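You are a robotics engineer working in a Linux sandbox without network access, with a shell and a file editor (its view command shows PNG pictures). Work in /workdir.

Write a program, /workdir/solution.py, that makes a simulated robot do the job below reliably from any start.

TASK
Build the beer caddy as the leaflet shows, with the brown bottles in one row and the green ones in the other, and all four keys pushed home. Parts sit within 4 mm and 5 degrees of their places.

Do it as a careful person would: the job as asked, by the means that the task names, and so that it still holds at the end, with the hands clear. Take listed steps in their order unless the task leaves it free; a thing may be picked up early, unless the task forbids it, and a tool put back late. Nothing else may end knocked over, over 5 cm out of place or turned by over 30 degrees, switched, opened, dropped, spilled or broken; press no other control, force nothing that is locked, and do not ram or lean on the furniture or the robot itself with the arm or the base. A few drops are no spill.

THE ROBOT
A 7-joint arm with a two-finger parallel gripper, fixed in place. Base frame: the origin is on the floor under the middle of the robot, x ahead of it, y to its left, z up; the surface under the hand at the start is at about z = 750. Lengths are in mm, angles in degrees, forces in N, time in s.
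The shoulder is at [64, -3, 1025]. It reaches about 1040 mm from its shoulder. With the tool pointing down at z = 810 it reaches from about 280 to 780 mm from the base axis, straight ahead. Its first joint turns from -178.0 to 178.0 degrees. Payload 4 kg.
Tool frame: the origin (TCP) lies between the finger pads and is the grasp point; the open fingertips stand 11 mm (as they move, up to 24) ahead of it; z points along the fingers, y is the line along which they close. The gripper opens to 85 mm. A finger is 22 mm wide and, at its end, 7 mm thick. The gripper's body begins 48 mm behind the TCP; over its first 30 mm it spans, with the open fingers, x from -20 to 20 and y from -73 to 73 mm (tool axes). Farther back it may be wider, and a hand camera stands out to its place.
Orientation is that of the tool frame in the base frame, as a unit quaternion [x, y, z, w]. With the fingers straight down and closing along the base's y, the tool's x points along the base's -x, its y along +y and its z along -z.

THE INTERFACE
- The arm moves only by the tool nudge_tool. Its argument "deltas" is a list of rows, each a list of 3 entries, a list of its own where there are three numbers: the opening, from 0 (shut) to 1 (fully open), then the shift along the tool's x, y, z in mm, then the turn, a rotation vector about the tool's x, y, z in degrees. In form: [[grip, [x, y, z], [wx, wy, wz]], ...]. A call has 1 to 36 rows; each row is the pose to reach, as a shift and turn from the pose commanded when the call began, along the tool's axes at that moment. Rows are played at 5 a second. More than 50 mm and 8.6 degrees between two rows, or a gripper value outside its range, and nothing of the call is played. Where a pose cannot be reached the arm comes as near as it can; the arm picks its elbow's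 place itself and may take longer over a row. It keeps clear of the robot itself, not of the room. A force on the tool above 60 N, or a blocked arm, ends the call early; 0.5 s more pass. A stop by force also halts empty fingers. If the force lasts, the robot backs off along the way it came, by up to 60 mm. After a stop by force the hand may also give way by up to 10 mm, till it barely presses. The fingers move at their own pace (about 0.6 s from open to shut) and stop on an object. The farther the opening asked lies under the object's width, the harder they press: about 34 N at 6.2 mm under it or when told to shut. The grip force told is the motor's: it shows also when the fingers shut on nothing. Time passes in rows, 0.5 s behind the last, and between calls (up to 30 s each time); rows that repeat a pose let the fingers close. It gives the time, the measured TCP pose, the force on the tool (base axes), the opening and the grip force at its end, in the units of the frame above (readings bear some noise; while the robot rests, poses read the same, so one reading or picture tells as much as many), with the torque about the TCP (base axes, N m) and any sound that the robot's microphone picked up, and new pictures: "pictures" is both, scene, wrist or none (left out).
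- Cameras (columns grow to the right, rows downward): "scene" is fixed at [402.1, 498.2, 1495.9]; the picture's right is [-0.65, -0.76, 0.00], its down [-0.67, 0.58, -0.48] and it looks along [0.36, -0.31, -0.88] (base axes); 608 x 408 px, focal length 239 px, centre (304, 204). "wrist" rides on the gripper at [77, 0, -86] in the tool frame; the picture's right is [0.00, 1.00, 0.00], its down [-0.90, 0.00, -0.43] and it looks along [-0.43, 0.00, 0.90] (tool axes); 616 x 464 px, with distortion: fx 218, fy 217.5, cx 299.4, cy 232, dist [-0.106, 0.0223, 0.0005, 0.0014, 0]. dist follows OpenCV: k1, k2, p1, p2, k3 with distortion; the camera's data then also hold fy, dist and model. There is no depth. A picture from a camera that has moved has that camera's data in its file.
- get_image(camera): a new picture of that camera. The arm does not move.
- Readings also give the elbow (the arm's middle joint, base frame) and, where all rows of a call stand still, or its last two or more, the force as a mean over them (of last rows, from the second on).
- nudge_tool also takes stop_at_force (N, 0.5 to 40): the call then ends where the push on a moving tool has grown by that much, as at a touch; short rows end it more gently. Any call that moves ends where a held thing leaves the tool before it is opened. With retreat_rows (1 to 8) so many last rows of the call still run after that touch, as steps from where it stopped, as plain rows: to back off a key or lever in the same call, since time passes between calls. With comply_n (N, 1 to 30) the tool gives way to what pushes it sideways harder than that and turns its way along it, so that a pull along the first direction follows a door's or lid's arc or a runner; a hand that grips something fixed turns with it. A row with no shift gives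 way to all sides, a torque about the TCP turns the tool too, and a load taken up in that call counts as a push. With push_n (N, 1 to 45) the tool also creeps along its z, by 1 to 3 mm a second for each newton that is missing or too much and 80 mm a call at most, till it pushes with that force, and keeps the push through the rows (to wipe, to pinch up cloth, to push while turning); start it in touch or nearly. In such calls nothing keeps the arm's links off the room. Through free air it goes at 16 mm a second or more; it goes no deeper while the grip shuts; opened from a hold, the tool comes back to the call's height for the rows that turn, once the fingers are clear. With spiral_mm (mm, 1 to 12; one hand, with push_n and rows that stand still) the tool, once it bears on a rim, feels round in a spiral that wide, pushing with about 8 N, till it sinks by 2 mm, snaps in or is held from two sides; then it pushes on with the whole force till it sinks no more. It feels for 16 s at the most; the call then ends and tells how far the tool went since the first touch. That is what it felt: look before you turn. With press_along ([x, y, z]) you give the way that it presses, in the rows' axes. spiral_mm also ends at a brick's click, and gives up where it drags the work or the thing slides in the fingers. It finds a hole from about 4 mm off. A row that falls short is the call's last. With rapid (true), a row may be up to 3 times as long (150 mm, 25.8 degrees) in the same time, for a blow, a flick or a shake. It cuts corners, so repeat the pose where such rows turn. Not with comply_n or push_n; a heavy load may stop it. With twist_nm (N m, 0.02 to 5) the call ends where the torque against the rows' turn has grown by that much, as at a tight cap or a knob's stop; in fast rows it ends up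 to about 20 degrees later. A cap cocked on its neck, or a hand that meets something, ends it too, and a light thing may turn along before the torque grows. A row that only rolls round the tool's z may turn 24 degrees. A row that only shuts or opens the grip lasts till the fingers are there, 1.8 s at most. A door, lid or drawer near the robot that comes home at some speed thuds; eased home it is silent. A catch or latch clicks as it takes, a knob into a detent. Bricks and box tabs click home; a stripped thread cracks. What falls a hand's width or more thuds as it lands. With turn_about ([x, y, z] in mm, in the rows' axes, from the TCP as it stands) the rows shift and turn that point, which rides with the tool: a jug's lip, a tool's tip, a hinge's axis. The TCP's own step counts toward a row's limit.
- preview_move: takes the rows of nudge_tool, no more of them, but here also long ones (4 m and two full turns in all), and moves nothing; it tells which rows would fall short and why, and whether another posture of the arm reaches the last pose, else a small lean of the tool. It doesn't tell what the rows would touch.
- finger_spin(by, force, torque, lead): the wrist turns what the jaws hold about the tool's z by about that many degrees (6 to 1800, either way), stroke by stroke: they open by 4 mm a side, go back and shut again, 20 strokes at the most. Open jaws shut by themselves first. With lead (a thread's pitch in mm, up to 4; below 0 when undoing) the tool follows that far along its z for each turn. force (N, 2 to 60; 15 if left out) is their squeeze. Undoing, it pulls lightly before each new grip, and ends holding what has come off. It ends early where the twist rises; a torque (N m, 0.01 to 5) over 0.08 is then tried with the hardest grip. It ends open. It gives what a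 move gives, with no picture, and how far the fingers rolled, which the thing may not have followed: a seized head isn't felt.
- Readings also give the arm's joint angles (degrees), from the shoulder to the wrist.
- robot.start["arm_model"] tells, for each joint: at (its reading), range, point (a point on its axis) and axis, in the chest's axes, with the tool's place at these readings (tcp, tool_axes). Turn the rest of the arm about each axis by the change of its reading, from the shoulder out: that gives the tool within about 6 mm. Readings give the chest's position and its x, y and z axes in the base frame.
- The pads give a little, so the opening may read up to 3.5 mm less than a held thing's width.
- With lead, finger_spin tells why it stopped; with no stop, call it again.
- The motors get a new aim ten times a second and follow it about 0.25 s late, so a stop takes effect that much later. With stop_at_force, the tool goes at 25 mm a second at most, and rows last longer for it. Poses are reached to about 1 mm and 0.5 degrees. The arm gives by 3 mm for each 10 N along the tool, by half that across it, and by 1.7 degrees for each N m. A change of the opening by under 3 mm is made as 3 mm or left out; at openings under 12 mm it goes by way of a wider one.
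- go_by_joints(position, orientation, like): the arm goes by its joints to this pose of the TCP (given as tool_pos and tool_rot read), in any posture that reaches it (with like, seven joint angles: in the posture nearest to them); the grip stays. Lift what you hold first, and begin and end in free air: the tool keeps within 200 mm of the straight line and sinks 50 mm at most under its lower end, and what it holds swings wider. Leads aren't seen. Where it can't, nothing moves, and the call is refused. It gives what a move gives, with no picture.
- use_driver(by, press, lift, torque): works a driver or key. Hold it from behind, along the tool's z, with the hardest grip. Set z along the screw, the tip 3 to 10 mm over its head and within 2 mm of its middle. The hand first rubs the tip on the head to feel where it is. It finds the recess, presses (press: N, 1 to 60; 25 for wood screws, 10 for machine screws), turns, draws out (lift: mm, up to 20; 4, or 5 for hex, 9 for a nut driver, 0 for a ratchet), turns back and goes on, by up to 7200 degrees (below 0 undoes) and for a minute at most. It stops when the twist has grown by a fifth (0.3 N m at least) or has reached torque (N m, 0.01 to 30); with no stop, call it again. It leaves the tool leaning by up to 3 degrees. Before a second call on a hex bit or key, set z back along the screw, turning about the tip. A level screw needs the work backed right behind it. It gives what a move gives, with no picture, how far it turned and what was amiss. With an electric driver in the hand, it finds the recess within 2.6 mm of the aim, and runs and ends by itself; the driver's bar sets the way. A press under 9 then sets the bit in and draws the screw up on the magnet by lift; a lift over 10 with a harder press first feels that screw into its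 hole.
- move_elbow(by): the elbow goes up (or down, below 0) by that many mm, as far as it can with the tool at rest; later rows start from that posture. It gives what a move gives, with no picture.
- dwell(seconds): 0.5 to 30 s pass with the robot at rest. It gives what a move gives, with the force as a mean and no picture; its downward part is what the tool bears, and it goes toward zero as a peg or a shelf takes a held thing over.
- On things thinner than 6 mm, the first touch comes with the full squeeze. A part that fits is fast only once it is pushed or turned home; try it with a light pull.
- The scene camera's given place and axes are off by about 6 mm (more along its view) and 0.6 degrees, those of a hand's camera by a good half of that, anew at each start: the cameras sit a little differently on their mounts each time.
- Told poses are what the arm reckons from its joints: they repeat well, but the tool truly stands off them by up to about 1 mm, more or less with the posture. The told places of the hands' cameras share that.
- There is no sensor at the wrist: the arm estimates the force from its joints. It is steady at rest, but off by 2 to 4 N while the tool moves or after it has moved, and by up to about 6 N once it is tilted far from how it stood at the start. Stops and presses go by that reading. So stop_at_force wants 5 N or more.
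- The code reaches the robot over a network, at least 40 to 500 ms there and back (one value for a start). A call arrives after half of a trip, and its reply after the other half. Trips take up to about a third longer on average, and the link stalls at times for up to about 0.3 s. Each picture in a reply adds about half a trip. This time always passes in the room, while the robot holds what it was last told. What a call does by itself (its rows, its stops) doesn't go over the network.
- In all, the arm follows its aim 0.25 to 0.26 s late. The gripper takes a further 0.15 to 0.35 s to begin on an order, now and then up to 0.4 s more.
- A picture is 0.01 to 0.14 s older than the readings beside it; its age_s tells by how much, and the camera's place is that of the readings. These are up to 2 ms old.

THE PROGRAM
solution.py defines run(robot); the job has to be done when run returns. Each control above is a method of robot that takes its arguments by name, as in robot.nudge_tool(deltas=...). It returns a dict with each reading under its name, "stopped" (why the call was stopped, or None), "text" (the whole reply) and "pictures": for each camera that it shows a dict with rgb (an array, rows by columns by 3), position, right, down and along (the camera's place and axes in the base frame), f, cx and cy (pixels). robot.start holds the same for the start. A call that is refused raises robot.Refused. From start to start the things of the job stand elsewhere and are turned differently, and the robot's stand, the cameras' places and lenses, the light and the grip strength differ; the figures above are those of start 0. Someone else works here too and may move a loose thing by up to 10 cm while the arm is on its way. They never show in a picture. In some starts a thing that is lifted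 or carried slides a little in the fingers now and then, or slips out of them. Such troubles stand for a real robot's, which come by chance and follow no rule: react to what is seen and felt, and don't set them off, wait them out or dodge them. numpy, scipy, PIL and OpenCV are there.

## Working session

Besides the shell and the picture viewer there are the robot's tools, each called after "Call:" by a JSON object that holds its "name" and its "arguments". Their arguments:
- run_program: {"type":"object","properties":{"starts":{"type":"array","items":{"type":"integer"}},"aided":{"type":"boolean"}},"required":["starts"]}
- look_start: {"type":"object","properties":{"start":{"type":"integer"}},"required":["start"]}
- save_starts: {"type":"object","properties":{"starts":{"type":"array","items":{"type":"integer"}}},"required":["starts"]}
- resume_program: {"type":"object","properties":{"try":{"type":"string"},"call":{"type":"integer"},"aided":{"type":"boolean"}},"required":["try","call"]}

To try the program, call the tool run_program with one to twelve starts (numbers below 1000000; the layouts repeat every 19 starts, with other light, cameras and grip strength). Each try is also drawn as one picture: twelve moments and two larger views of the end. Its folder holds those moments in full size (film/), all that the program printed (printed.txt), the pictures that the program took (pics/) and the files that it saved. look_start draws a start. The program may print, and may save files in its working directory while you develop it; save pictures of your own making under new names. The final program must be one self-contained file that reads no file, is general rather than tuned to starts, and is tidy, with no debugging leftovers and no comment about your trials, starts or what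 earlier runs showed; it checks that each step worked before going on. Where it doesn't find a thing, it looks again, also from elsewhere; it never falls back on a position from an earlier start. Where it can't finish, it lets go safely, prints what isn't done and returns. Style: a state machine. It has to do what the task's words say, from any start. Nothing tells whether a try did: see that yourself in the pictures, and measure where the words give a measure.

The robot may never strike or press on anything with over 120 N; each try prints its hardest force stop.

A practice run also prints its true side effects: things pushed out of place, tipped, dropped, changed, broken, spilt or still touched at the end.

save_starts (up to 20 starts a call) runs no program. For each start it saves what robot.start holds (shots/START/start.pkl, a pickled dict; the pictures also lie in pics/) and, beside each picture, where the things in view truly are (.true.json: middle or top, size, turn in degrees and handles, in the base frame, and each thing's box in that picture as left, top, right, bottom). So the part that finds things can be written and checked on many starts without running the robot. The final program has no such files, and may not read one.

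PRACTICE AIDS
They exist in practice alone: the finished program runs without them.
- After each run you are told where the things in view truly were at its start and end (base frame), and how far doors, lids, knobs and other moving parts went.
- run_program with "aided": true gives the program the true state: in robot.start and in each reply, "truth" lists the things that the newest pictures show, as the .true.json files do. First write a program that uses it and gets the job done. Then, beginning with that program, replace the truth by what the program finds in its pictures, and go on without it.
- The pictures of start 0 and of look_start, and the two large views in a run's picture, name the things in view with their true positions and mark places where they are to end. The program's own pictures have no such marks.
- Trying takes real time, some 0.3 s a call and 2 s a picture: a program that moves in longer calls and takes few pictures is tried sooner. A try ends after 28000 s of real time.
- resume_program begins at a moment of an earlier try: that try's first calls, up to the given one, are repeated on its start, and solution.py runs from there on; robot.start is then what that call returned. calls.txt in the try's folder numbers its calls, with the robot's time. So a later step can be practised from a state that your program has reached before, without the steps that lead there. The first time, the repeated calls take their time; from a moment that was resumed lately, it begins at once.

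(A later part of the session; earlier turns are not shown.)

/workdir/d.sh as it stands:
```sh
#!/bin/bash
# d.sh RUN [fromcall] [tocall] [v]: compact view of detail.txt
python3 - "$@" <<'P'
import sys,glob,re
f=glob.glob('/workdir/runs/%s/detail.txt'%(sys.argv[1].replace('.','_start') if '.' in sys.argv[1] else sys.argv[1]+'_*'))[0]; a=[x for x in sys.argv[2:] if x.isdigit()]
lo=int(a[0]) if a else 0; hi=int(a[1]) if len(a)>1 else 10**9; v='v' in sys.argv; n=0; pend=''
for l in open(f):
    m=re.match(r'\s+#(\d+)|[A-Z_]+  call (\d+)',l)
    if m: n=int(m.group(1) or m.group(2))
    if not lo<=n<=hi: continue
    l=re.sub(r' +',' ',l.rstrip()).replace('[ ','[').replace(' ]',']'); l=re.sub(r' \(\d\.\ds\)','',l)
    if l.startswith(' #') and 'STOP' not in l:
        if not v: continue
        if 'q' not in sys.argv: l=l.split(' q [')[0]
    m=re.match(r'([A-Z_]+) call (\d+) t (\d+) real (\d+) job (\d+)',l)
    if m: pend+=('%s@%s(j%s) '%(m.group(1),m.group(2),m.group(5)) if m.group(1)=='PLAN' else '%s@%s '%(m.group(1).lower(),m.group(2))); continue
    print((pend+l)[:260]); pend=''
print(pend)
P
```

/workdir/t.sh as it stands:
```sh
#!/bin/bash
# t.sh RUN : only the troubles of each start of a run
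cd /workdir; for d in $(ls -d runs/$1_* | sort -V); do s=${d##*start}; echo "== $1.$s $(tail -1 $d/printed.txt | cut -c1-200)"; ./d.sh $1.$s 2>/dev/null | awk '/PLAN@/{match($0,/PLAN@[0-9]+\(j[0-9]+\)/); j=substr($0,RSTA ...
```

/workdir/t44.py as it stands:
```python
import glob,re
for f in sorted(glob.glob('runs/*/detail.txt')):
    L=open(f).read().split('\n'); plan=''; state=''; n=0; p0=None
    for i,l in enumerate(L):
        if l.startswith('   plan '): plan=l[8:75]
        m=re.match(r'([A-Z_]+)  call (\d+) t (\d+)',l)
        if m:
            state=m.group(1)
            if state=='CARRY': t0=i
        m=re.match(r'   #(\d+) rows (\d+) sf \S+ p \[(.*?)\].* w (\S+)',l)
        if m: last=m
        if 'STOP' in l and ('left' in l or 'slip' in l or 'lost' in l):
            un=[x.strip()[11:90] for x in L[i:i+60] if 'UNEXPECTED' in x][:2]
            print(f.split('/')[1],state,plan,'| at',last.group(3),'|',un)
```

```bash
cd /workdir; ./t.sh 027 16 | cut -c1-170 | grep -v "off [4-6]$"
```

```text
== 027.19 END job 19 calls 793 t 1988 real 3593
PLAN@114(j2) set down the key: key at [447.6 330.3 780.] tilt 0 g2 -> [380. -475. 750.] 
     carry@129  #132 STOP stopped in row 2: the held thing left the tool; the commande {'heard': 'thud'} [-1.4 -0.1 0.5]
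     TROUBLE the arm was stopped on its way
     recover@132 rise@134 survey@134  UNEXPECTED wedge key [416.0, -491.0, 761.0] yaw 100.0 tilt 90 off 272
PLAN@258(j4) side: side at [535.9 -249.5 798.] tilt 0 g0 -> [0. 67.5 35.]
     carry@267  UNEXPECTED caddy side [443.0, 83.0, 1078.0] yaw -91.0 tilt 8 off 10
     TROUBLE the side has slid too far in the fingers
PLAN@390(j7) short divider: short divider at [627.2 -125. 788.] tilt 0 g0 -> [34. 0. 36.
      #399 STOP stopped in row 7: the held thing left the tool; the commande [1.8 0. -0.4]
     TROUBLE the hand touched something
     recover@399 rise@401 survey@401  UNEXPECTED short divider [635.0, -126.0, 788.0] yaw -95.0 tilt 0 off 9
PLAN@445(j8) short divider: short divider at [467.8 -111. 788.] tilt 0 g0 -> [-34. 0. 36
== 027.22 END job 19 calls 685 t 1994 real 3527
PLAN@73(j0) end: end at [566.7 -360.4 892.] tilt 0 g16 -> [102. 0. 0.]
PLAN@533(j16) handle into the other end: handle at [497.7 -74.7 996.5] tilt 0 g5 -> [0. 0
PLAN@554(j17) handle key: key at [480.1 -500.6 757.] tilt 90 g24 -> [-115.4 0. 232.]
     insert@577  #580 STOP stopped in row 10: the force on the tool changed by as much [0.4 0.1 2.5]
== 027.30 END job 1 calls 287 t 641 real 1528
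PLAN@46(j0) end: end at [499.2 -475.8 892.] tilt 0 g16 -> [102. 0. 0.]
     seat@67  UNEXPECTED caddy floor [421.0, -87.0, 763.0] yaw -90.0 tilt 0 off 8
PLAN@84(j1) end: end at [501.7 -519.7 892.] tilt 0 g4 -> [-102. 0. 0.]
     carry@91  UNEXPECTED caddy end [430.0, 66.0, 1146.0] yaw -83.0 tilt 4 off 39
      #95 STOP stopped in row 3: the held thing left the tool; the commande {'heard': 'thud'} [0.3 -0.4 0.2]
     TROUBLE the arm was stopped on its way
     recover@95 rise@97 survey@97  UNEXPECTED caddy end [222.0, -41.0, 763.0] yaw -46.0 tilt 96 off 205
      UNEXPECTED caddy end [220.0, -41.0, 762.0] yaw -46.0 tilt 96 off 207
      UNEXPECTED caddy end [218.0, -41.0, 761.0] yaw -45.0 tilt 95 off 209
      UNEXPECTED caddy end [217.0, -42.0, 761.0] yaw -44.0 tilt 95 off 210
      UNEXPECTED caddy end [216.0, -42.0, 760.0] yaw -44.0 tilt 95 off 211
      UNEXPECTED caddy end [216.0, -43.0, 760.0] yaw -44.0 tilt 95 off 211
      UNEXPECTED caddy end [215.0, -45.0, 753.0] yaw 0.0 tilt 93 off 211
     TROUBLE the end is not to be seen
     TROUBLE the end is not to be seen
     TROUBLE the end is not to be seen
== 027.31 END job 19 calls 732 t 2013 real 3664
PLAN@604(j18) set down the key: key at [416. 114.3 757.] tilt 90 g28 -> [476.9 526.6 757.
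     pick@611  UNEXPECTED wedge key [342.0, 70.0, 757.0] yaw 84.0 tilt 90 off 86
     TROUBLE the key is not where it was
PLAN@632(j18) None
     TROUBLE no way to take a key
PLAN@649(j18) None
     TROUBLE no way to take a key
PLAN@666(j18) handle key: key at [341.5 71.1 757.] tilt 90 g21 -> [-115.4 0. 232.]
     TROUBLE the key is not where it was
== 027.33 END job 5 calls 439 t 1042 real 2070
PLAN@139(j3) set down the key: key at [451.6 200.6 780.] tilt 0 g100 -> [680. 75. 750.] 
     carry@153  #154 STOP stopped in row 7: the held thing left the tool; the commande {'heard': 'thud'} [0.6 -1. -1.5]
     TROUBLE the arm was stopped on its way
     recover@154 rise@156 survey@156  UNEXPECTED wedge key [473.0, 199.0, 781.0] yaw -121.0 tilt 18 off 22
PLAN@234(j5) side: side at [559.8 -334.2 798.] tilt 0 g0 -> [0. -67.5 35.]
     carry@243  #244 STOP stopped in row 4: the held thing left the tool; the commande [-1.4 -0.4 -0.8]
     TROUBLE the arm was stopped on its way
     recover@244 rise@246 survey@246  UNEXPECTED caddy side [557.0, -298.0, 778.0] yaw 5.0 tilt 90 off 41
     TROUBLE the side is not to be seen
     TROUBLE the side is not to be seen
     TROUBLE the side is not to be seen
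     TROUBLE the side is not to be seen
     TROUBLE the side is not to be seen
     TROUBLE the side is not to be seen
     TROUBLE the side is not to be seen
PLAN@381(j5) side: side at [559.7 -326.5 798.] tilt 0 g0 -> [0. -67.5 35.]
== 027.35 END job 19 calls 681 t 1754 real 3298
PLAN@547(j16) handle into the other end: handle at [497.4 73.3 996.3] tilt 0 g5 -> [0. 0.
PLAN@621(j18) handle key: key at [430.3 550.4 757.] tilt 90 g12 -> [115.4 0. 232.]
     pick@626  UNEXPECTED wedge key [427.0, 489.0, 757.0] yaw 13.0 tilt 90 off 62
     TROUBLE the key is not where it was
== 027.36 END job 19 calls 762 t 1805 real 3380
PLAN@49(j0) end: end at [557.1 -487.7 892.] tilt 0 g18 -> [102. 0. 0.]
      UNEXPECTED caddy end [436.0, -254.0, 942.0] yaw -90.0 tilt 4 off 10
PLAN@227(j5) side: side at [552.9 -443.9 798.] tilt 0 g0 -> [0. -67.5 35.]
PLAN@342(j9) brown bottle: brown bottle at [428.5 248.2 853.5] tilt 0 g0 -> [65.6 33. 26
PLAN@400(j11) brown bottle: brown bottle at [637.6 253.7 853.5] tilt 0 g0 -> [0. 33. 26.]
PLAN@427(j12) green bottle: green bottle at [500.4 329.1 853.5] tilt 0 g0 -> [65.6 -33. 2
      #434 STOP stopped in row 7: the held thing left the tool; the commande [-1.6 -0.3 -0.8]
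     TROUBLE the hand touched something
PLAN@554(j16) handle into the other end: handle at [444. 7.5 996.3] tilt 0 g5 -> [0. 0. 2
     insert@566  #569 STOP stopped in row 15: the force on the tool changed by as much [-0.9 -0.2 -5.2]
PLAN@610(j18) handle key: key at [416.3 125.6 782.] tilt 0 g4 -> [115.4 0. 232.]
     TROUBLE the key has moved in the fingers
     TROUBLE the key has moved in the fingers
== 027.37 END job 19 calls 723 t 1734 real 3183
PLAN@587(j16) handle into the other end: handle at [494.3 -58.2 996.4] tilt 0 g5 -> [0. 0
== 027.38 END job 19 calls 670 t 1726 real 3158
PLAN@273(j6) long divider: long divider at [544.4 -161.4 790.5] tilt 0 g7 -> [0. 0. 21.]
     approach@287 align@288  UNEXPECTED long divider [521.0, 103.0, 813.0] yaw 81.0 tilt 3 off 7
PLAN@537(j15) handle into one end: handle at [528.2 378.3 778.] tilt 0 g3 -> [-102. 0. 23
== 027.39 END job 19 calls 629 t 1830 real 3223
== 027.40 END job 19 calls 831 t 2065 real 3668
PLAN@28(j0) slide the floor: floor at [512.4 -90.7 763.] tilt 0 g21 -> [445. -50.5 750.
     inspect@28 pick@28  UNEXPECTED amber ale bottle [762.0, 296.0, 777.0] yaw 84.0 tilt 90 off 210
PLAN@44(j0) end: end at [504.7 -441.8 892.] tilt 0 g16 -> [102. 0. 0.]
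PLAN@79(j1) end: end at [506.4 -485.8 892.] tilt 0 g4 -> [-102. 0. 0.]
     seat@98  UNEXPECTED caddy floor [449.0, -44.0, 763.0] yaw 89.0 tilt 0 off 7
      UNEXPECTED caddy end [450.0, 58.0, 884.0] yaw -91.0 tilt 0 off 7
PLAN@425(j11) None
     TROUBLE no way to take a brown bottle
PLAN@442(j11) None
     TROUBLE no way to take a brown bottle
PLAN@459(j11) None
     TROUBLE no way to take a brown bottle
PLAN@476(j11) None
     TROUBLE no way to take a brown bottle
PLAN@524(j11) set down the brown bottle: brown bottle at [630.3 -125. 777.6] tilt 90 g5 -
== 027.41 END job 19 calls 730 t 1830 real 3392
```

```bash
cd /workdir; ./d.sh 027.30 84 97 v | cut -c1-200; ./d.sh 027.33 234 250 v | cut -c1-200; ./d.sh 027.19 114 134 v | cut -c1-200 | tail -12;  python3 t44.py | cut -c1-220
```

```text
PLAN@84(j1)  plan end: end at [501.7 -519.7 892.] tilt 0 g4 -> [-102. 0. 0.]
inspect@84 pick@84  #85 rows 18 sf None p [478.5 -521. 1058.1] F [-0.1 -1.6 -1.2] w 27.6
 [23] refit pic 86 end d [-0.6 0.6 -0.] sh 0.83 n 219 T-est [0.9 0.1 0.] yaw -0.2 tilt 0/0.0
 #87 rows 2 sf None p [478.5 -520.9 1058.1] F [-0.2 -1.7 -1.1] w 27.6
 #88 rows 8 sf 10 p [499.2 -519.7 1012.2] F [0.2 -0.1 0.3] w 27.6
 #89 rows 1 sf None p [499.1 -519.8 1012.1] F [0.3 -0.2 0.1] w 12.1
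 #91 rows 7 sf 25 p [499.6 -519.2 1056.7] F [-0.7 -0.7 -2.2] w 12.1
carry@91  #92 rows 13 sf None p [463.5 -283.2 1306.5] F [-1.7 -0.2 -1.1] w 12.1
 #93 rows 13 sf None p [433.6 64.4 1304.2] F [-0.5 -0.4 -2.4] w 12.1
 UNEXPECTED caddy end [430.0, 66.0, 1146.0] yaw -83.0 tilt 4 off 39
 [25] slide pic 94 SLID [-1.5 2.9 -5.9] y -1.6 sh 0.64 n 93 T-est [-6.7 -0.7 -34.9] yaw -0.3 tilt 4/4.6
 #95 rows 8 sf 20 p [427. 65.6 1189.1] F [0.3 -0.4 0.2] w 0.0
 #95 STOP stopped in row 3: the held thing left the tool; the commande {'heard': 'thud'} [0.3 -0.4 0.2]
TROUBLE the arm was stopped on its way
recover@95  #96 rows 1 sf None p [426.9 65.7 1189.3] F [-0.2 -0.7 0.1] w 27.9
 #97 rows 5 sf 30 p [426.7 65.2 1204.2] F [0.5 -0.4 -0.2] w 27.9
rise@97 survey@97 
PLAN@234(j5)  plan side: side at [559.8 -334.2 798.] tilt 0 g0 -> [0. -67.5 35.]
inspect@234 pick@234  #235 rows 17 sf None p [468. -70. 1088.6] F [0.6 -1.5 1.1] w 25.2
 #236 rows 16 sf None p [497.2 -338.7 995.1] F [-0.2 -0.6 -1.] w 25.2
 #237 rows 5 sf 20 p [497.9 -339.1 884.7] F [-1. -1.3 -1.1] w 25.2
 [63] refit pic 238 side d [-0.7 0.1 -0.1] sh 0.95 n 128 T-est [-0.1 0.1 0.] yaw 0.5 tilt 0/0.0
 #239 rows 2 sf None p [497.9 -339.1 884.9] F [-1. -1.4 -1.] w 25.2
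 #240 rows 8 sf 10 p [496.8 -338.9 834.6] F [0.9 -0.9 -1.6] w 25.2
 #241 rows 1 sf None p [496.8 -339. 834.7] F [1. -1. -1.5] w 8.8
 #243 rows 7 sf 25 p [497. -338.7 879.5] F [0.4 0.3 -3.2] w 8.8
carry@243  #244 rows 11 sf None p [496.7 -339.4 994.2] F [-1.4 -0.4 -0.8] w 0.0
 #244 STOP stopped in row 4: the held thing left the tool; the commande [-1.4 -0.4 -0.8]
TROUBLE the arm was stopped on its way
recover@244  #245 rows 1 sf None p [496.8 -339.4 994.4] F [-1.5 -0.5 -1.] w 24.8
 #246 rows 5 sf 30 p [496.7 -339. 1009.4] F [-1.4 -1.5 -1.6] w 24.8
rise@246 survey@246  #247 rows 11 sf None p [429.4 -280.1 1129.8] F [-0.5 -2.5 0.1] w 24.8
 UNEXPECTED caddy side [557.0, -298.0, 778.0] yaw 5.0 tilt 90 off 41
 #249 rows 10 sf None p [449.4 0.1 1129.9] F [-0.1 0. 0.4] w 24.8

 #125 rows 2 sf None p [447.3 330.3 858.4] F [-1. -0.4 -0.4] w 34.5
 #126 rows 8 sf 10 p [446.9 330.6 808.5] F [-0.7 2.1 1.9] w 34.5
 #127 rows 1 sf None p [447. 330.6 808.9] F [-0.1 1.5 2.8] w 22.0
 #129 rows 7 sf 25 p [447.5 330. 853.5] F [0.6 -0.8 -1.8] w 22.0
carry@129  #130 rows 16 sf None p [384.7 16.2 1099.6] F [0. 1.4 0.2] w 22.0
 #131 rows 16 sf None p [366.1 -465.5 1030.7] F [-0.8 0.2 0.3] w 22.0
 #132 rows 7 sf 20 p [369.6 -468.1 980.5] F [-1.4 -0.1 0.5] w 0.0
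 #132 STOP stopped in row 2: the held thing left the tool; the commande {'heard': 'thud'} [-1.4 -0.1 0.5]
TROUBLE the arm was stopped on its way
recover@132  #133 rows 1 sf None p [369.7 -467.9 980.5] F [-1.4 0. 0.7] w 34.1
 #134 rows 5 sf 30 p [369.7 -467.8 995.7] F [0.7 -0.5 -1.3] w 34.1
rise@134 survey@134 
017_start2 CARRY set down the floor: floor at [512.3 -90.4 763. ] tilt 0 g0 -> [445. | at  607.2  -21.3 1053.3 | ['caddy floor [538.0, -92.0, 763.0] yaw 18.0 tilt 0 off 26', 'caddy floor [445.0, -53.0, 774.0] yaw -90.0 t
017_start2 RELEASE end: end at [ 505.8 -486.   892. ] tilt 0 g4 -> [-102.    0.    0.] | at  438.8 -148.2 1004.1 | ['caddy floor [445.0, -81.0, 764.0] yaw -90.0 tilt 1 off 32', 'caddy end [438.0, -43.0, 785.0] yaw -88.0 
018_start1 CARRY handle: handle at [503.2 276.  778. ] tilt 0 g0 -> [  0.    0.  238 | at 627.6 274.  855.  | ['caddy end [423.0, -92.0, 884.0] yaw 90.0 tilt 0 off 5', 'wedge key [423.0, -106.0, 776.0] yaw -90.0 tilt 0 o
018_start2 CARRY brown bottle: brown bottle at [644.   26.7 774.8] tilt 88 g5 -> [ 0 | at 648.3 -60.9 846.6 | ['amber ale bottle [660.0, -13.0, 845.0] yaw -44.0 tilt 0 off 80']
018_start2 PICK handle key: key at [397.1 187.8 780. ] tilt 0 g0 -> [115.4   0.  23 | at 397.9 181.3 848.4 | []
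018_start2 CARRY handle key: key at [329.4 550.3 772. ] tilt 0 g0 -> [-115.4    0.   | at  337.5  271.  1114.  | ['wedge key [378.0, 377.0, 769.0] yaw 8.0 tilt 90 off 179']
018_start4 PICK green bottle: green bottle at [368.7 339.2 853.5] tilt 0 g0 -> [-65 | at 367.5 340.5 983.2 | []
019_start22 INSERT set down the key: key at [482.3 161.7 757. ] tilt 90 g64 -> [ 676.8 | at 681.9 -87.7 801.6 | ['wedge key [681.0, -103.0, 757.0] yaw 93.0 tilt 90 off 97', 'caddy floor [545.0, 19.0, 775.0] yaw -100.0 ti
019_start24 CARRY short divider: short divider at [ 414.  -265.2  788. ] tilt 0 g0 -> | at  433.7 -264.3 1052.3 | ['short divider [400.0, -272.0, 779.0] yaw -89.0 tilt 60 off 17']
019_start29 PICK short divider: short divider at [ 535.5 -323.1  788. ] tilt 0 g0 -> | at  553.4 -326.7  866.  | []
019_start30 APPROACH set down the floor: floor at [489.3 -80.  763. ] tilt 0 g0 -> [420. | at  458.2 -181.9  815.9 | ['caddy floor [421.0, -71.0, 763.0] yaw -65.0 tilt 0 off 69']
025_start19 PICK brown bottle: brown bottle at [448.1 448.2 853.5] tilt 0 g0 -> [65. | at 444.2 448.2 989.3 | []
025_start19 LET_GO handle into the other end: handle at [500.4   2.7 995.9] tilt 0 g5  | at  502.6   33.3 1018.8 | ['caddy floor [671.0, -8.0, 763.0] yaw -14.0 tilt 0 off 145', 'caddy end [770.0, -33.0, 884.0] yaw 165.0 
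025_start21 CARRY set down the key: key at [636.6 115.6 772. ] tilt 0 g2 -> [630.   0 | at 625.2  58.  990.9 | ['wedge key [706.0, 16.0, 757.0] yaw -84.0 tilt 90 off 122']
025_start21 CARRY handle key: key at [329.9 525.3 772. ] tilt 0 g0 -> [115.4   0.  23 | at  349.8  406.4 1087.3 | ['wedge key [493.0, 465.0, 757.0] yaw 108.0 tilt 90 off 174']
025_start22 APPROACH set down the key: key at [482.3 161.7 757. ] tilt 90 g64 -> [ 676.8 | at 681.2 -89.9 803.1 | ['wedge key [660.0, -108.0, 757.0] yaw 134.0 tilt 90 off 91']
025_start25 PICK end: end at [ 506.2 -537.8  892. ] tilt 0 g4 -> [-102.    0.    0.] | at  503.8 -536.2 1057.1 | []
025_start25 PICK brown bottle: brown bottle at [375.1 239.3 853.5] tilt 0 g0 -> [-65 | at 373.4 239.9 989.4 | []
026_start19 CARRY handle into one end: handle at [527.5 378.3 778. ] tilt 0 g3 -> [-1 | at  495.6  377.9 1116.4 | ['caddy handle [530.0, 380.0, 781.0] yaw 1.0 tilt 90 off 4', 'wedge key [717.0, 402.0, 772.0] yaw -33.0 ti
026_start29 PICK handle key: key at [628.2 131.4 772. ] tilt 0 g0 -> [-115.4    0.   | at 634.  134.5 836.2 | ['wedge key [620.0, 157.0, 761.0] yaw -161.0 tilt 90 off 29', 'wedge key [282.0, 473.0, 824.0] yaw -30.0 tilt 
027_start19 CARRY set down the key: key at [447.6 330.3 780. ] tilt 0 g2 -> [ 380. -4 | at  369.6 -468.1  980.5 | ['wedge key [416.0, -491.0, 761.0] yaw 100.0 tilt 90 off 272']
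027_start19 PICK short divider: short divider at [ 627.2 -125.   788. ] tilt 0 g0 -> | at  644.4 -126.2  865.8 | ['short divider [635.0, -126.0, 788.0] yaw -95.0 tilt 0 off 9']
027_start30 CARRY end: end at [ 501.7 -519.7  892. ] tilt 0 g4 -> [-102.    0.    0.] | at  427.    65.6 1189.1 | ['caddy end [222.0, -41.0, 763.0] yaw -46.0 tilt 96 off 205', 'caddy end [220.0, -41.0, 762.0] yaw -46.0 t
027_start33 CARRY set down the key: key at [451.6 200.6 780. ] tilt 0 g100 -> [680.   | at 462.4 186.3 920.2 | ['wedge key [473.0, 199.0, 781.0] yaw -121.0 tilt 18 off 22']
027_start33 CARRY side: side at [ 559.8 -334.2  798. ] tilt 0 g0 -> [  0.  -67.5  35. | at  496.7 -339.4  994.2 | ['caddy side [557.0, -298.0, 778.0] yaw 5.0 tilt 90 off 41']
027_start36 PICK green bottle: green bottle at [500.4 329.1 853.5] tilt 0 g0 -> [ 65 | at 499.  329.  989.7 | []
```

View /workdir/runs/027_start30/film.png

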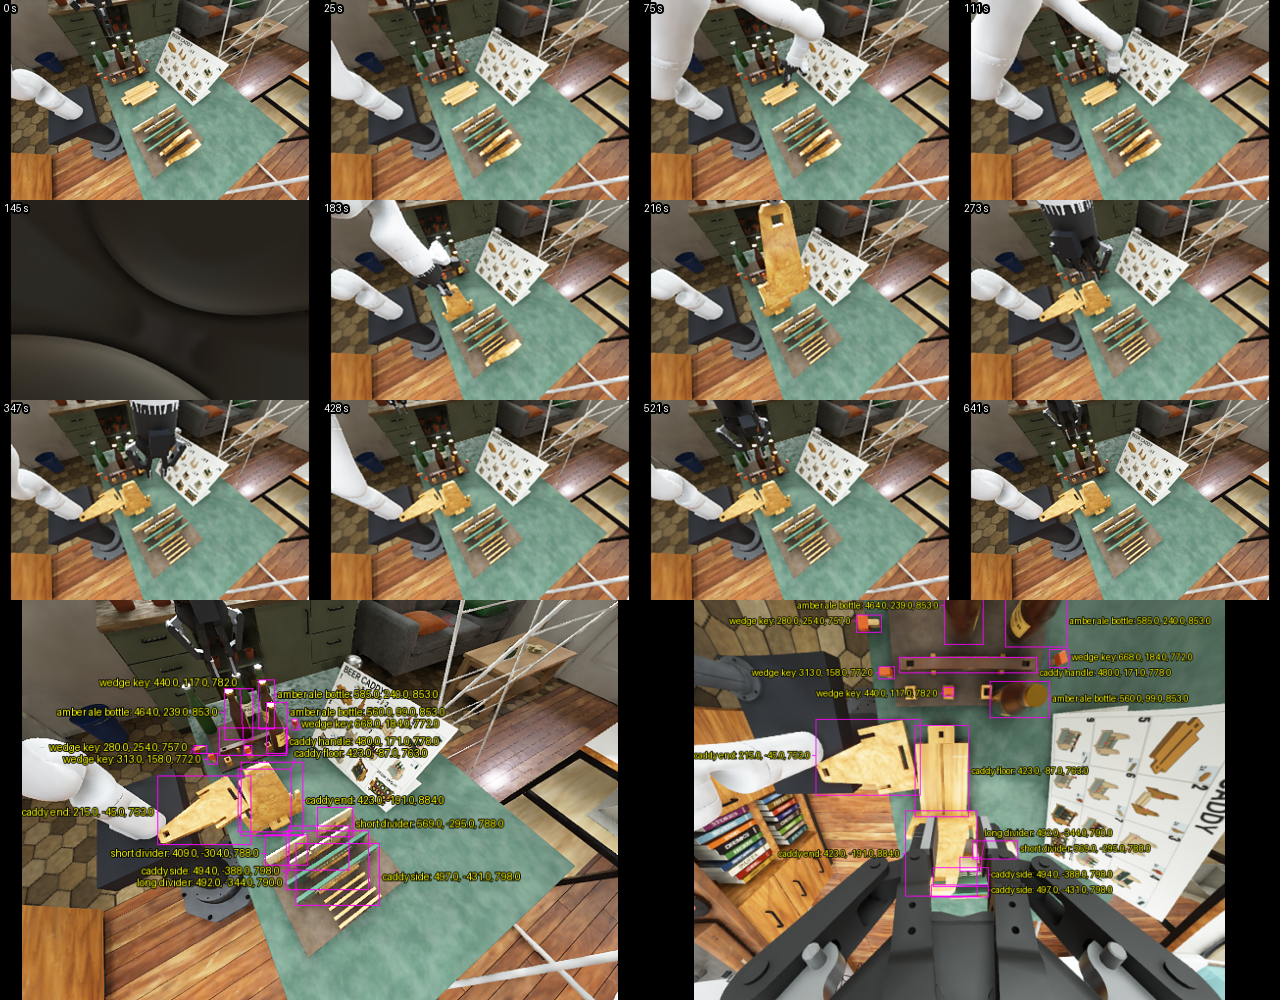

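```bash
cd /workdir; ./d.sh 027.33 246 420 | grep -E "panel|refit" | cut -c1-200 | head -12; python3 show.py 027.33 65:0 65:1 65:7 65:6 raw s=3 c=2 pad=30
```

```text
 [65] panel pic 262 None
recover@262 rise@263 survey@263  [66] panel pic 279 None
recover@279 rise@280 survey@280  [67] panel pic 296 None
recover@296 rise@297 survey@297  [68] panel pic 313 None
recover@313 rise@314 survey@314  [69] panel pic 330 None
recover@330 rise@331 survey@331  [70] panel pic 347 None
recover@347 rise@348 survey@348  [71] panel pic 364 None
recover@364 rise@365 survey@365  [72] panel pic 381 (array([559.7, -326.5, 798.]), 'T-est [-0.4 28.6 -20.] yaw 0.6 tilt 90/0.0')
inspect@381 pick@381  [76] refit pic 385 side d [0.3 -4. 0.1] sh 0.37 n 50 T-est [-0.4 32.6 -20.] yaw 0.4 tilt 90/0.0
recover@385 rise@386 survey@386  [77] panel pic 403 None
recover@403 rise@404 survey@404  [78] panel pic 420 None
```

View /workdir/v/a.png

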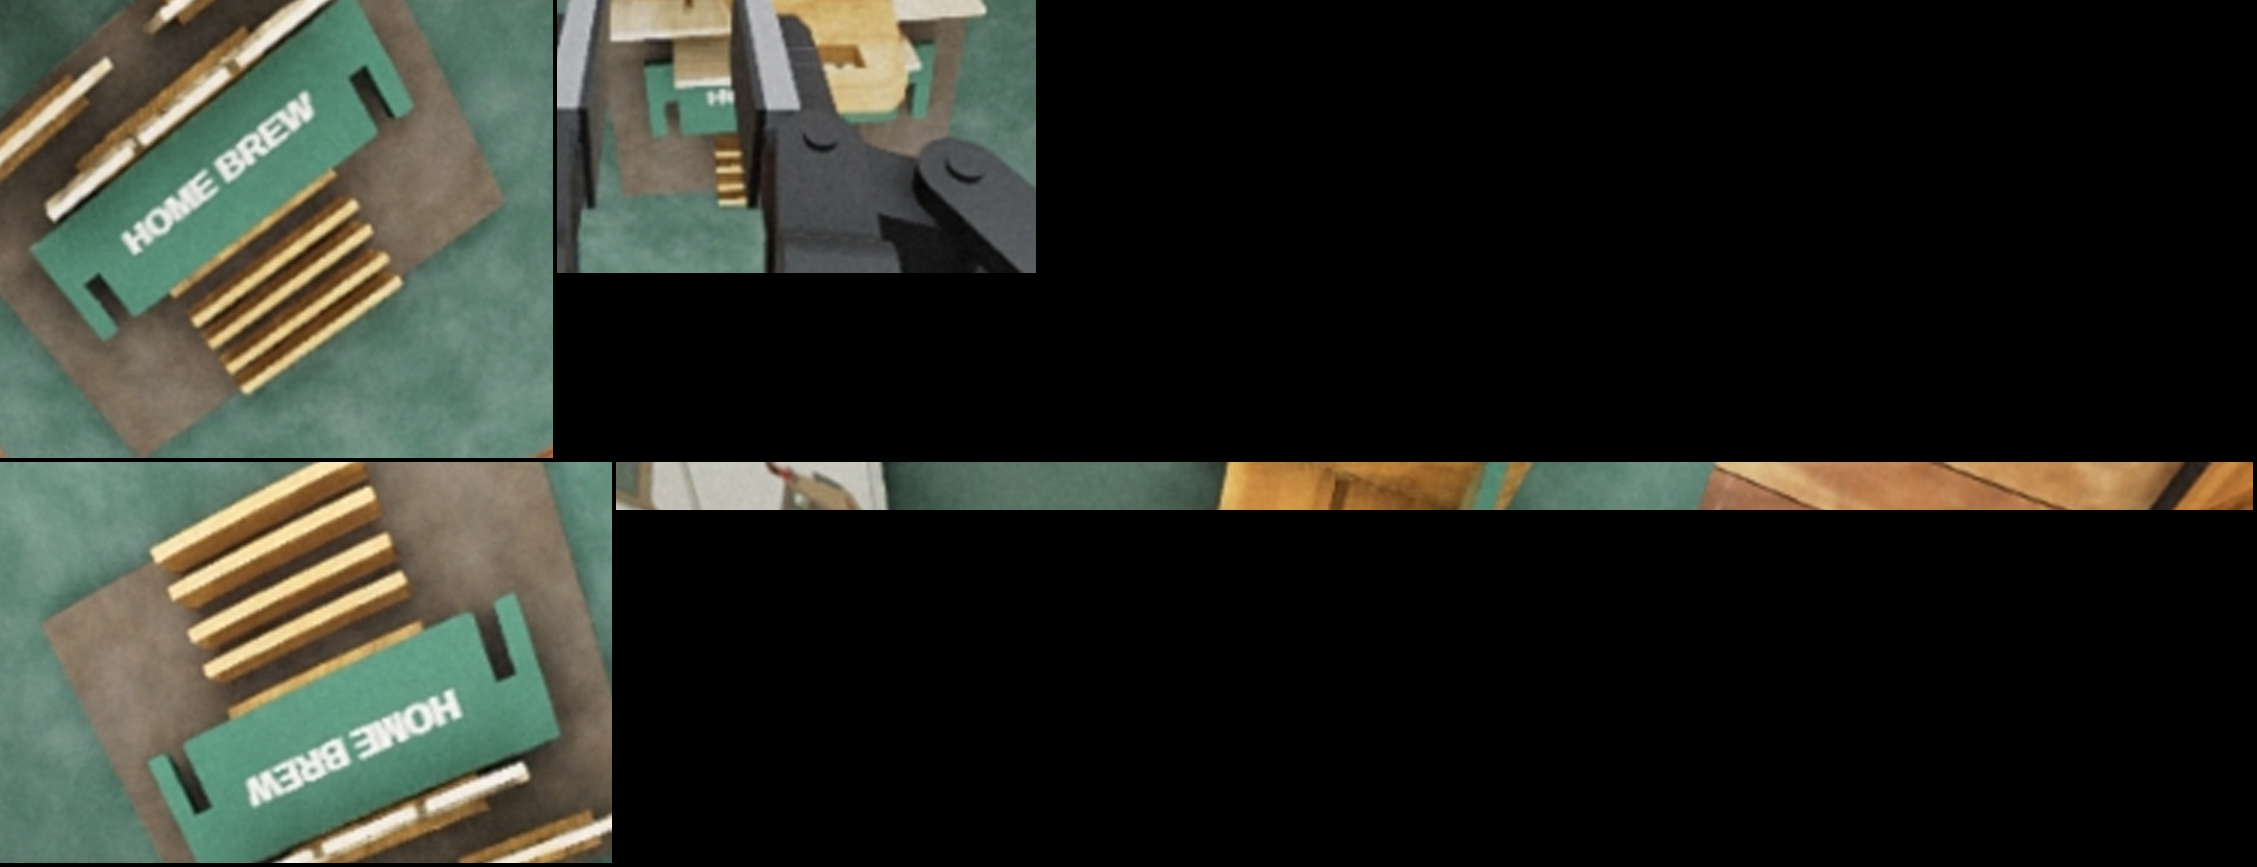

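```bash
cd /workdir; ./d.sh 027.31 604 720 | cut -c1-190 | sed 's/stock pic.*/stock/' ; echo; ./d.sh 027.36 610 740 | cut -c1-170| sed 's/stock pic.*/stock/' | head -50
```

```text
PLAN@604(j18)  plan set down the key: key at [416. 114.3 757.] tilt 90 g28 -> [476.9 526.6 757.]
inspect@604  [163] key pic 611 score 0.77 at [415.9 114.8 757.] z [-100. 0. 0.] T-est [0. 1.2 0.7] yaw -37.5 tilt 90/90.0
pick@611  UNEXPECTED wedge key [342.0, 70.0, 757.0] yaw 84.0 tilt 90 off 86
 [164] refit pic 614 key d [-0. 0.2 -0.5] sh 0.05 n 5 T-est [0. -66. 56.] yaw 2.9 tilt 90/90.0
TROUBLE the key is not where it was
recover@614 rise@615 survey@615  [165] key pic 632 score -0.57 at [414.9 105.8 772.] z [0. 0. -100.] T-est [-65.7 47.8 15.] yaw 3.9 tilt 90/180.0
 [166] stock
 [167] seat pic 632 d [-0. 0.1 -0.2 0.3 -0. 0.1] cad [-0.3 0. 0.3 -0. 0.6] sh 0.85 n 843 err 0.11 T-est [-0.7 -0.9 -0.2] yaw -0.4 tilt 0/0.3 (24.3s)
PLAN@632(j18)  plan None
 plan None
TROUBLE no way to take a key
recover@632 rise@633 survey@633  [168] key pic 649 score 0.55 at [523. -162.6 772.] z [0. 0. 100.] T-est [-2.3 1.3 4.] yaw -6.6 tilt 0/0.0
 [169] key pic 649 score 0.04 at [586.7 209.4 769.] z [0. 100. 0.] T-est [105.6 7. -115.9] yaw -17.6 tilt 0/90.0
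 [170] stock
 [171] seat pic 649 d [0.1 0. -0.3 0.3 -0.1 0.1] cad [-0.3 -0. 0.4 -0. -0.2] sh 0.86 n 915 err 0.10 T-est [-0.5 -0.9 -0.2] yaw -0.4 tilt 0/0.3 (22.0s)
PLAN@649(j18)  plan None
 plan None
TROUBLE no way to take a key
recover@649 rise@650 survey@650  [172] key pic 666 score 0.49 at [341.5 71.1 757.] z [-100. 0. 0.] T-est [0. 0.7 1.1] yaw 0.1 tilt 90/90.0
 [173] key pic 666 score 0.30 at [501.4 -69.1 785.4] z [61. 79. -5.] T-est [-65.8 43.5 59.1] yaw 27.1 tilt 0/93.1
 [174] stock
 [175] seat pic 666 d [-0.2 0.2 -0.2 -0.5 0. 0.2] cad [-0.4 -0.1 0.4 -0. -0.6] sh 0.83 n 799 err 0.16 T-est [-0.7 -0.8 -0.3] yaw -0.4 tilt 0/0.5 (26.4s)
PLAN@666(j18)  plan handle key: key at [341.5 71.1 757.] tilt 90 g21 -> [-115.4 0. 232.]
inspect@666  [176] key pic 672 score 0.54 at [341.2 70.7 757.] z [-100. 0. 0.] T-est [0. 0.9 0.6] yaw 0.8 tilt 90/90.0
 [177] key pic 678 score 0.56 at [341.2 70.8 757.] z [-100. 0. 0.] T-est [0. 0.9 0.7] yaw 0.5 tilt 90/90.0
pick@678  [178] refit pic 680 key d [1.2 1.1 -2.8] sh 0.43 n 36 T-est [0. -0.1 1.9] yaw 3.3 tilt 90/90.0
TROUBLE the key is not where it was
recover@680 rise@681 survey@681  [179] key pic 697 score 0.56 at [341.5 71.1 757.] z [-100. 0. 0.] T-est [0. 0.6 1.1] yaw -0.4 tilt 90/90.0
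 [180] key pic 697 score 0.56 at [341.5 71.1 757.] z [-100. 0. 0.] T-est [0. 0.6 1.1] yaw -0.4 tilt 90/90.0
 [181] stock
 [182] seat pic 697 d [0. 0.1 -0.3 0.2 -0.1 0.1] cad [-0.3 -0. 0.3 -0. 2.] sh 0.84 n 929 err 0.07 T-est [-0.6 -0.8 -0.2] yaw -0.4 tilt 0/0.2 (26.6s)
PLAN@697(j18)  plan handle key: key at [341.5 71.1 757.] tilt 90 g21 -> [-115.4 0. 232.]
inspect@697  [183] key pic 704 score 0.84 at [341.2 69.5 757.] z [-100. 0. 0.] T-est [-0. 0.7 -0.6] yaw -0.1 tilt 90/90.0
 plan handle key: key at [341.2 69.5 757.] tilt 90 g21 -> [-115.4 0. 232.]
pick@704  [184] refit pic 708 key d [1. 2.1 -2.5] sh 0.49 n 40 T-est [0. 0. 1.6] yaw 2.4 tilt 90/90.0
carry@713  [186] slide pic 716 still y -0.3 sh 0.51 n 84 T-est [0.2 -0.7 -1.3] yaw -0.5 tilt 1/0.1
approach@716 align@717  [187] slide pic 718 still y -0.2 sh 0.69 n 84 T-est [0.2 -0.9 -1.6] yaw -0.6 tilt 1/0.0
 [188] hold pic 718 xzp [-0.2 -0.3 -0.2] cad [-0.9 0.1 0. -0. 0.5] sh 0.49 n 41 sup 0.85 T-est [-0.2 -0.8 -1.6] yaw -0.6 tilt 1/0.2 | T-est [1.1 0.8 -0.]
insert@718 

PLAN@610(j18)  plan handle key: key at [416.3 125.6 782.] tilt 0 g4 -> [115.4 0. 232.]
inspect@610  [166] key pic 616 score 0.94 at [416.5 125.4 782.] z [0. 0. 100.] T-est [-1.4 -0.5 0.] yaw 3.3 tilt 0/0.0
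pick@616  [167] refit pic 619 key d [0.4 0.5 2.3] sh 0.84 n 52 T-est [-1.9 -0.1 0.] yaw 1.0 tilt 0/0.0
carry@624  [169] slide pic 627 still y -0.1 sh 0.37 n 88 T-est [-0.7 -0.7 0.] yaw 0.6 tilt 1/0.1
approach@627 align@628  [170] slide pic 629 still y 0.2 sh 0.32 n 88 T-est [-1.5 -0.1 -0.5] yaw 0.6 tilt 0/0.1
TROUBLE the key has moved in the fingers
recover@629 carry@630  [171] slide pic 631 still y 0.1 sh 0.39 n 88 T-est [-0.8 -0.8 0.2] yaw 0.6 tilt 0/0.1
 [172] slide pic 633 still y 0.2 sh 0.39 n 88 T-est [-1.6 -0.7 0.2] yaw 0.6 tilt 0/0.1
approach@633 align@634  [173] slide pic 635 still y 0.1 sh 0.34 n 88 T-est [-1.2 -0.5 0.] yaw 0.6 tilt 0/0.1
TROUBLE the key has moved in the fingers
recover@635 carry@636  [174] slide pic 637 still y 0.1 sh 0.30 n 88 T-est [-1.3 -1. 0.3] yaw 0.6 tilt 0/0.1
 [175] slide pic 641 still y 0.1 sh 0.69 n 88 T-est [-2.2 -0.7 -0.8] yaw 0.1 tilt 1/0.2
approach@641 align@642  [176] slide pic 643 still y 0.0 sh 0.69 n 88 T-est [-1.3 -0.8 -0.8] yaw 0.1 tilt 1/0.2
 [177] hold pic 643 xzp [-0.4 -0.1 -0.1] cad [1.6 -0.3 0. -0.3 0.] sh 0.45 n 40 sup 0.76 T-est [-0.9 -0.8 -0.9] yaw 0.1 tilt 1/0.1 | T-est [0.6 0.6 -0.]
insert@643 seat@648  touch beyond -1.6
release@651 survey@653  [178] key pic 669 score 0.39 at [417.4 126.9 782.] z [0. 0. 100.] T-est [-1.9 0.4 0.] yaw -0.9 tilt 0/0.0
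 [179] stock
 [180] seat pic 669 d [-1.2 -0.4 -0.6 0.2 0.1 0.] cad [0.1 0.1 0.1 -0. -1.] sh 0.88 n 870 err 0.17 T-est [-1.9 -0.2 0.3] yaw -0.4 tilt 0/0.2 (21.9s)
PLAN@669(j18)  plan handle key: key at [417.4 126.9 782.] tilt 0 g4 -> [115.4 0. 232.]
inspect@669  [181] key pic 676 score 0.83 at [416.9 126.3 782.] z [0. 0. 100.] T-est [-1.3 -0.2 0.] yaw 0.6 tilt 0/0.0
pick@676  [182] refit pic 679 key d [0.1 0.2 0.6] sh 0.68 n 42 T-est [-1.5 -0.1 0.] yaw -0.0 tilt 0/0.0
carry@684  [184] slide pic 687 still y 0.2 sh 0.30 n 88 T-est [-0.7 -0.5 -0.] yaw -0.3 tilt 1/0.0
TROUBLE the key has moved in the fingers
recover@687 carry@688  [185] slide pic 689 still y 0.1 sh 0.45 n 88 T-est [-0.7 -0.9 0.3] yaw -0.3 tilt 1/0.0
 [186] slide pic 691 still y 0.0 sh 0.36 n 88 T-est [-1. -0.2 0.3] yaw -0.5 tilt 1/0.1
approach@691 align@692  [187] slide pic 693 still y 0.1 sh 0.33 n 88 T-est [-0.5 -0.3 -0.2] yaw -0.3 tilt 1/0.0
TROUBLE the key has moved in the fingers
recover@693 carry@694  [188] slide pic 695 still y 0.3 sh 0.41 n 88 T-est [-0.6 -1.4 0.1] yaw -0.3 tilt 1/0.1
 [189] slide pic 699 still y 0.4 sh 0.76 n 88 T-est [-1.6 -1. -0.] yaw -0.0 tilt 1/0.1
approach@699 align@700  [190] slide pic 701 still y 0.2 sh 0.77 n 88 T-est [-1.4 -1.4 -0.2] yaw -0.0 tilt 1/0.1
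 [191] hold pic 701 xzp [-0.7 -0.3 -0.1] cad [0.7 -1.1 -0.1 -0.6 0.] sh 0.48 n 42 sup 0.76 T-est [-0.7 -1.3 -0.7] yaw -0.0 tilt 1/0.2 | T-est [1.3 1. 0.1]
insert@701  [192] hold pic 706 xzp [-0. 0. -0.] cad [1.4 1.3 -0. -0. 0.] sh 0.42 n 37 sup 0.74 T-est [-0.6 -0.8 -0.7] yaw 0.0 tilt 0/0.2 | T-est [0.6 -1.4 0.]
seat@710  touch beyond -0.3
release@713 survey@715  [193] key pic 731 score 0.79 at [417.4 127.4 782.] z [0. 0. 100.] T-est [-2.4 -0.6 0.] yaw 0.5 tilt 0/0.0
 [194] key pic 731 score 0.00 at [441.5 -79.6 757.] z [-100. 0. 0.] T-est [-19. 99.4 7.7] yaw -2.4 tilt 0/90.0
 [195] key pic 731 score 0.00 at [430.5 -72.6 757.] z [-100. 0. 0.] T-est [-19. 91.9 18.4] yaw -2.4 tilt 0/90.0
 [196] stock
 [197] seat pic 731 d [0.2 -0.2 0.2 -1.1 -0.1 0.1] cad [0.1 0. 0.2 -0. 1.] sh 0.82 n 723 err 0.36 T-est [-1.9 -0.3 -0.5] yaw -0.3 tilt 0/1.1 (22.7s)
PLAN@731(j18)  plan handle key: key at [417.4 127.4 782.] tilt 0 g0 -> [115.4 0. 232.]
inspect@731  [198] key pic 738 score 0.90 at [417. 126.4 782.] z [0. 0. 100.] T-est [-1.4 -0.9 0.] yaw -1.8 tilt 0/0.0
 plan handle key: key at [417. 126.4 782.] tilt 0 g0 -> [115.4 0. 232.]
pick@738  [199] refit pic 741 key d [0.7 -1.1 -1.5] sh 0.69 n 43 T-est [-0.3 -0.3 0.] yaw -0.2 tilt 0/0.0
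```

```bash
cd /workdir; ./d.sh 027.40 0 45 | cut -c1-330 | grep -v " key pic"; ./d.sh 027.40 420 600 | cut -c1-200 | grep -v " key pic" | head -50
```

```text
rise@1 survey@2  mount [-1.93, 3.11, 3.71, 0.2, -0.12, 0.27] (array([512.9, -90.2]), np.float64(35.79), 'T-est [-1. -1.5 0.] yaw 0.2 tilt 0/0.0')
 [5] stock pic 18 ['handl 479,222 t0', 'short 418,-269 t0', 'short 577,-262 t0', 'long 499,-309 t0', 'side 501,-353 t0', 'side 503,-397 t0', 'end 504,-441 t0', 'end 506,-485 t0', 'brown 374,291 t0', 'brown 479,291 t0', 'green 479,378 t0', 'green 594,396 t0', '
calibrate@18  mount [-2.69, 4.26, 4.16, 0.33, -0.02, 0.33] (array([512.4, -90.7]), np.float64(35.77), 'T-est [-0.2 -1.4 0.] yaw 0.2 tilt 0/0.0')
 site (array([445. , -50.5]), 90)
PLAN@28(j0)  plan slide the floor: floor at [512.4 -90.7 763.] tilt 0 g21 -> [445. -50.5 750.]
inspect@28 pick@28  UNEXPECTED amber ale bottle [762.0, 296.0, 777.0] yaw 84.0 tilt 90 off 210
 [6] refit pic 31 floor d [-1.6 -0.9 -0.2] sh 0.96 n 358 T-est [1.6 -1.6 0.] yaw 0.4 tilt 0/0.0
approach@36 align@37  [8] slide pic 38 still y 0.4 sh 0.91 n 129 T-est [0.7 -1.3 -0.4] yaw 0.2 tilt 0/0.2
 [9] hold pic 38 xzp [0.1 -0.6 -0.4] cad [0. 0. 0. 0. 0.] sh 0.94 n 158 sup 0.67 T-est [0.8 -1.3 -1.7] yaw 0.1 tilt 0/0.6 | T-est [-28.4 71.5 5.]
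insert@38 seat@39  touch beyond -0.8
release@42 PLAN@44(j0)  plan end: end at [504.7 -441.8 892.] tilt 0 g16 -> [102. 0. 0.]
inspect@44 pick@44 
 touch beyond 0.8
release@422 verify@424  [114] seat pic 425 d [0.6 1.3 1.4 -0.5 0.1 0.] cad [-0.3 0.2 1.1 -0.1 0.] sh 0.79 n 80 err 0.50 T-est [-1.4 -0.4 -3.] yaw - tilt 0/0.5
PLAN@425(j11)  plan None
 plan None
TROUBLE no way to take a brown bottle
 [117] stock pic 442 ['handl 479,222 t0', 'green 478,378 t0', 'green 593,396 t0', 'green 394,398 t0', 'key 397,188 t0', 'key 563,117 t90']
PLAN@442(j11)  plan None
 plan None
TROUBLE no way to take a brown bottle
 [120] stock pic 459 ['handl 479,222 t0', 'green 478,378 t0', 'green 594,396 t0', 'green 394,398 t0', 'key 563,117 t90', 'key 397,187 t0']
PLAN@459(j11)  plan None
 plan None
TROUBLE no way to take a brown bottle
 [123] stock pic 476 ['handl 479,222 t0', 'green 478,378 t0', 'green 593,396 t0', 'green 394,397 t0', 'key 563,117 t90', 'key 397,187 t0'] (11.9s)
PLAN@476(j11)  plan None
 plan None
TROUBLE no way to take a brown bottle
 [126] stock pic 493 ['handl 479,222 t0', 'brown 761,296 t90', 'green 594,396 t0', 'green 479,378 t0', 'green 394,398 t0', 'key 397,187 t0', 'key 563,117 t90'] (11.2s)
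PLAN@493(j11)  plan set down the brown bottle: brown bottle at [761.8 296.9 777.6] tilt 90 g7 -> [430. 500. 750.]
inspect@493  [127] refit pic 502 brown bottle d [0. -0.2 -2.5 -0.1 -0.8 -1.2] sh 0.66 n 173 T-est [-1.8 -0.9 0.2] yaw - tilt 90/89.6
 plan set down the brown bottle: brown bottle at [761.9 296.7 775.1] tilt 89 g8 -> [611.4 -218.7 777.6]
pick@502  [128] refit pic 506 brown bottle d [-1.3 -0.7 1.2 -0. -0.4 -0.3] sh 0.80 n 96 T-est [-0.7 0. 1.4] yaw - tilt 90/89.2
carry@511  [130] slide pic 514 still y 0.3 sh 0.66 n 95 T-est [1.5 -0.4 1.1] yaw - tilt 91/90.2
 [131] slide pic 516 still y -0.7 sh 0.75 n 95 T-est [0.7 0.8 1.3] yaw - tilt 91/90.0
approach@516 align@517  [132] slide pic 518 still y -0.2 sh 0.71 n 95 T-est [0.9 0.8 1.] yaw - tilt 91/90.1
 [133] hold pic 518 xzp [0.8 0.3 0.3] cad [-3.4 1.9 -0.1 -0.2 0.] sh 0.64 n 44 sup 0.78 T-est [0.9 0.8 0.1] yaw - tilt 91/89.8 | T-est [1.7 -2.1 0.1]
insert@518 seat@519  touch beyond 0.7
release@522 PLAN@524(j11)  plan set down the brown bottle: brown bottle at [630.3 -125. 777.6] tilt 90 g5 -> [380. 500. 750.]
inspect@524  UNEXPECTED amber ale bottle [639.0, -127.0, 778.0] yaw 169.0 tilt 90 off 9
 [134] refit pic 528 brown bottle d [-0.6 -2.3 6.2 2.5 -0.5 0.1] sh 0.23 n 57 T-est [-5.9 9.1 1.9] yaw - tilt 90/87.4
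TROUBLE the brown bottle is not where it was
 [137] stock pic 545 ['handl 479,222 t0', 'brown 638,-130 t88', 'green 479,378 t0', 'green 593,396 t0', 'green 395,398 t0', 'key 397,188 t0', 'key 563,118 t90'] (13.9s)
PLAN@545(j11)  plan set down the brown bottle: brown bottle at [638.5 -130.3 773.4] tilt 88 g5 -> [380. 500. 750.]
inspect@545  [138] refit pic 551 brown bottle d [-1.4 0.9 4.2 -1.3 0.3 0.5] sh 0.52 n 136 T-est [-0.2 -1.5 2.8] yaw - tilt 90/90.2
 plan set down the brown bottle: brown bottle at [637. -129.4 777.6] tilt 90 g5 -> [380. 500. 750.]
pick@551  [139] refit pic 553 brown bottle d [-0.7 -2. -3.1 -0.6 0.1 -0.8] sh 0.59 n 82 T-est [-3.3 -2.1 4.8] yaw - tilt 90/90.8
 UNEXPECTED amber ale bottle [638.0, -127.0, 778.0] yaw 168.0 tilt 90 off 6
carry@558  UNEXPECTED amber ale bottle [378.0, 500.0, 1177.0] yaw 56.0 tilt 1 off 7
 [141] slide pic 561 SLID [0.3 -0.4 2.7] y -0.1 sh 0.50 n 100 T-est [1.5 0.6 5.5] yaw - tilt 1/2.7
 UNEXPECTED amber ale bottle [379.0, 500.0, 897.0] yaw 56.0 tilt 1 off 7
 [142] slide pic 563 still y 0.7 sh 0.48 n 100 T-est [1.4 -0.6 6.4] yaw - tilt 1/0.4
approach@563 align@564  UNEXPECTED amber ale bottle [378.0, 501.0, 869.0] yaw 56.0 tilt 2 off 6
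 [143] slide pic 565 still y 0.6 sh 0.53 n 100 T-est [2.4 -0.3 5.6] yaw - tilt 2/0.2
 [144] hold pic 565 xzp [-0.3 -0.4 0.1] cad [0.6 1. -0.2 0.9 0.] sh 0.22 n 20 sup 0.52 T-est [1.8 -0.3 5.6] yaw - tilt 2/0.3 | T-est [-2.6 -0.9 0.2]
insert@565 seat@566  touch beyond 2.1
release@570 PLAN@572(j11)  plan brown bottle: brown bottle at [379.9 500. 845.5] tilt 0 g0 -> [0. 33. 26.]
inspect@572 pick@572  [145] refit pic 574 brown bottle d [-3.7 3.6] sh 0.75 n 104 T-est [-1.4 1.2 -0.5] yaw - tilt 0/0.0
carry@579  [147] slide pic 582 still y -0.0 sh 0.64 n 117 T-est [-1.6 -0.9 0.2] yaw - tilt 0/0.1
 [148] slide pic 584 still y -0.0 sh 0.67 n 117 T-est [-1.5 -1.1 -0.6] yaw - tilt 0/0.2
approach@584 align@585  [149] slide pic 586 still y -0.1 sh 0.65 n 117 T-est [-1.2 -0.6 -0.4] yaw - tilt 0/0.1
```

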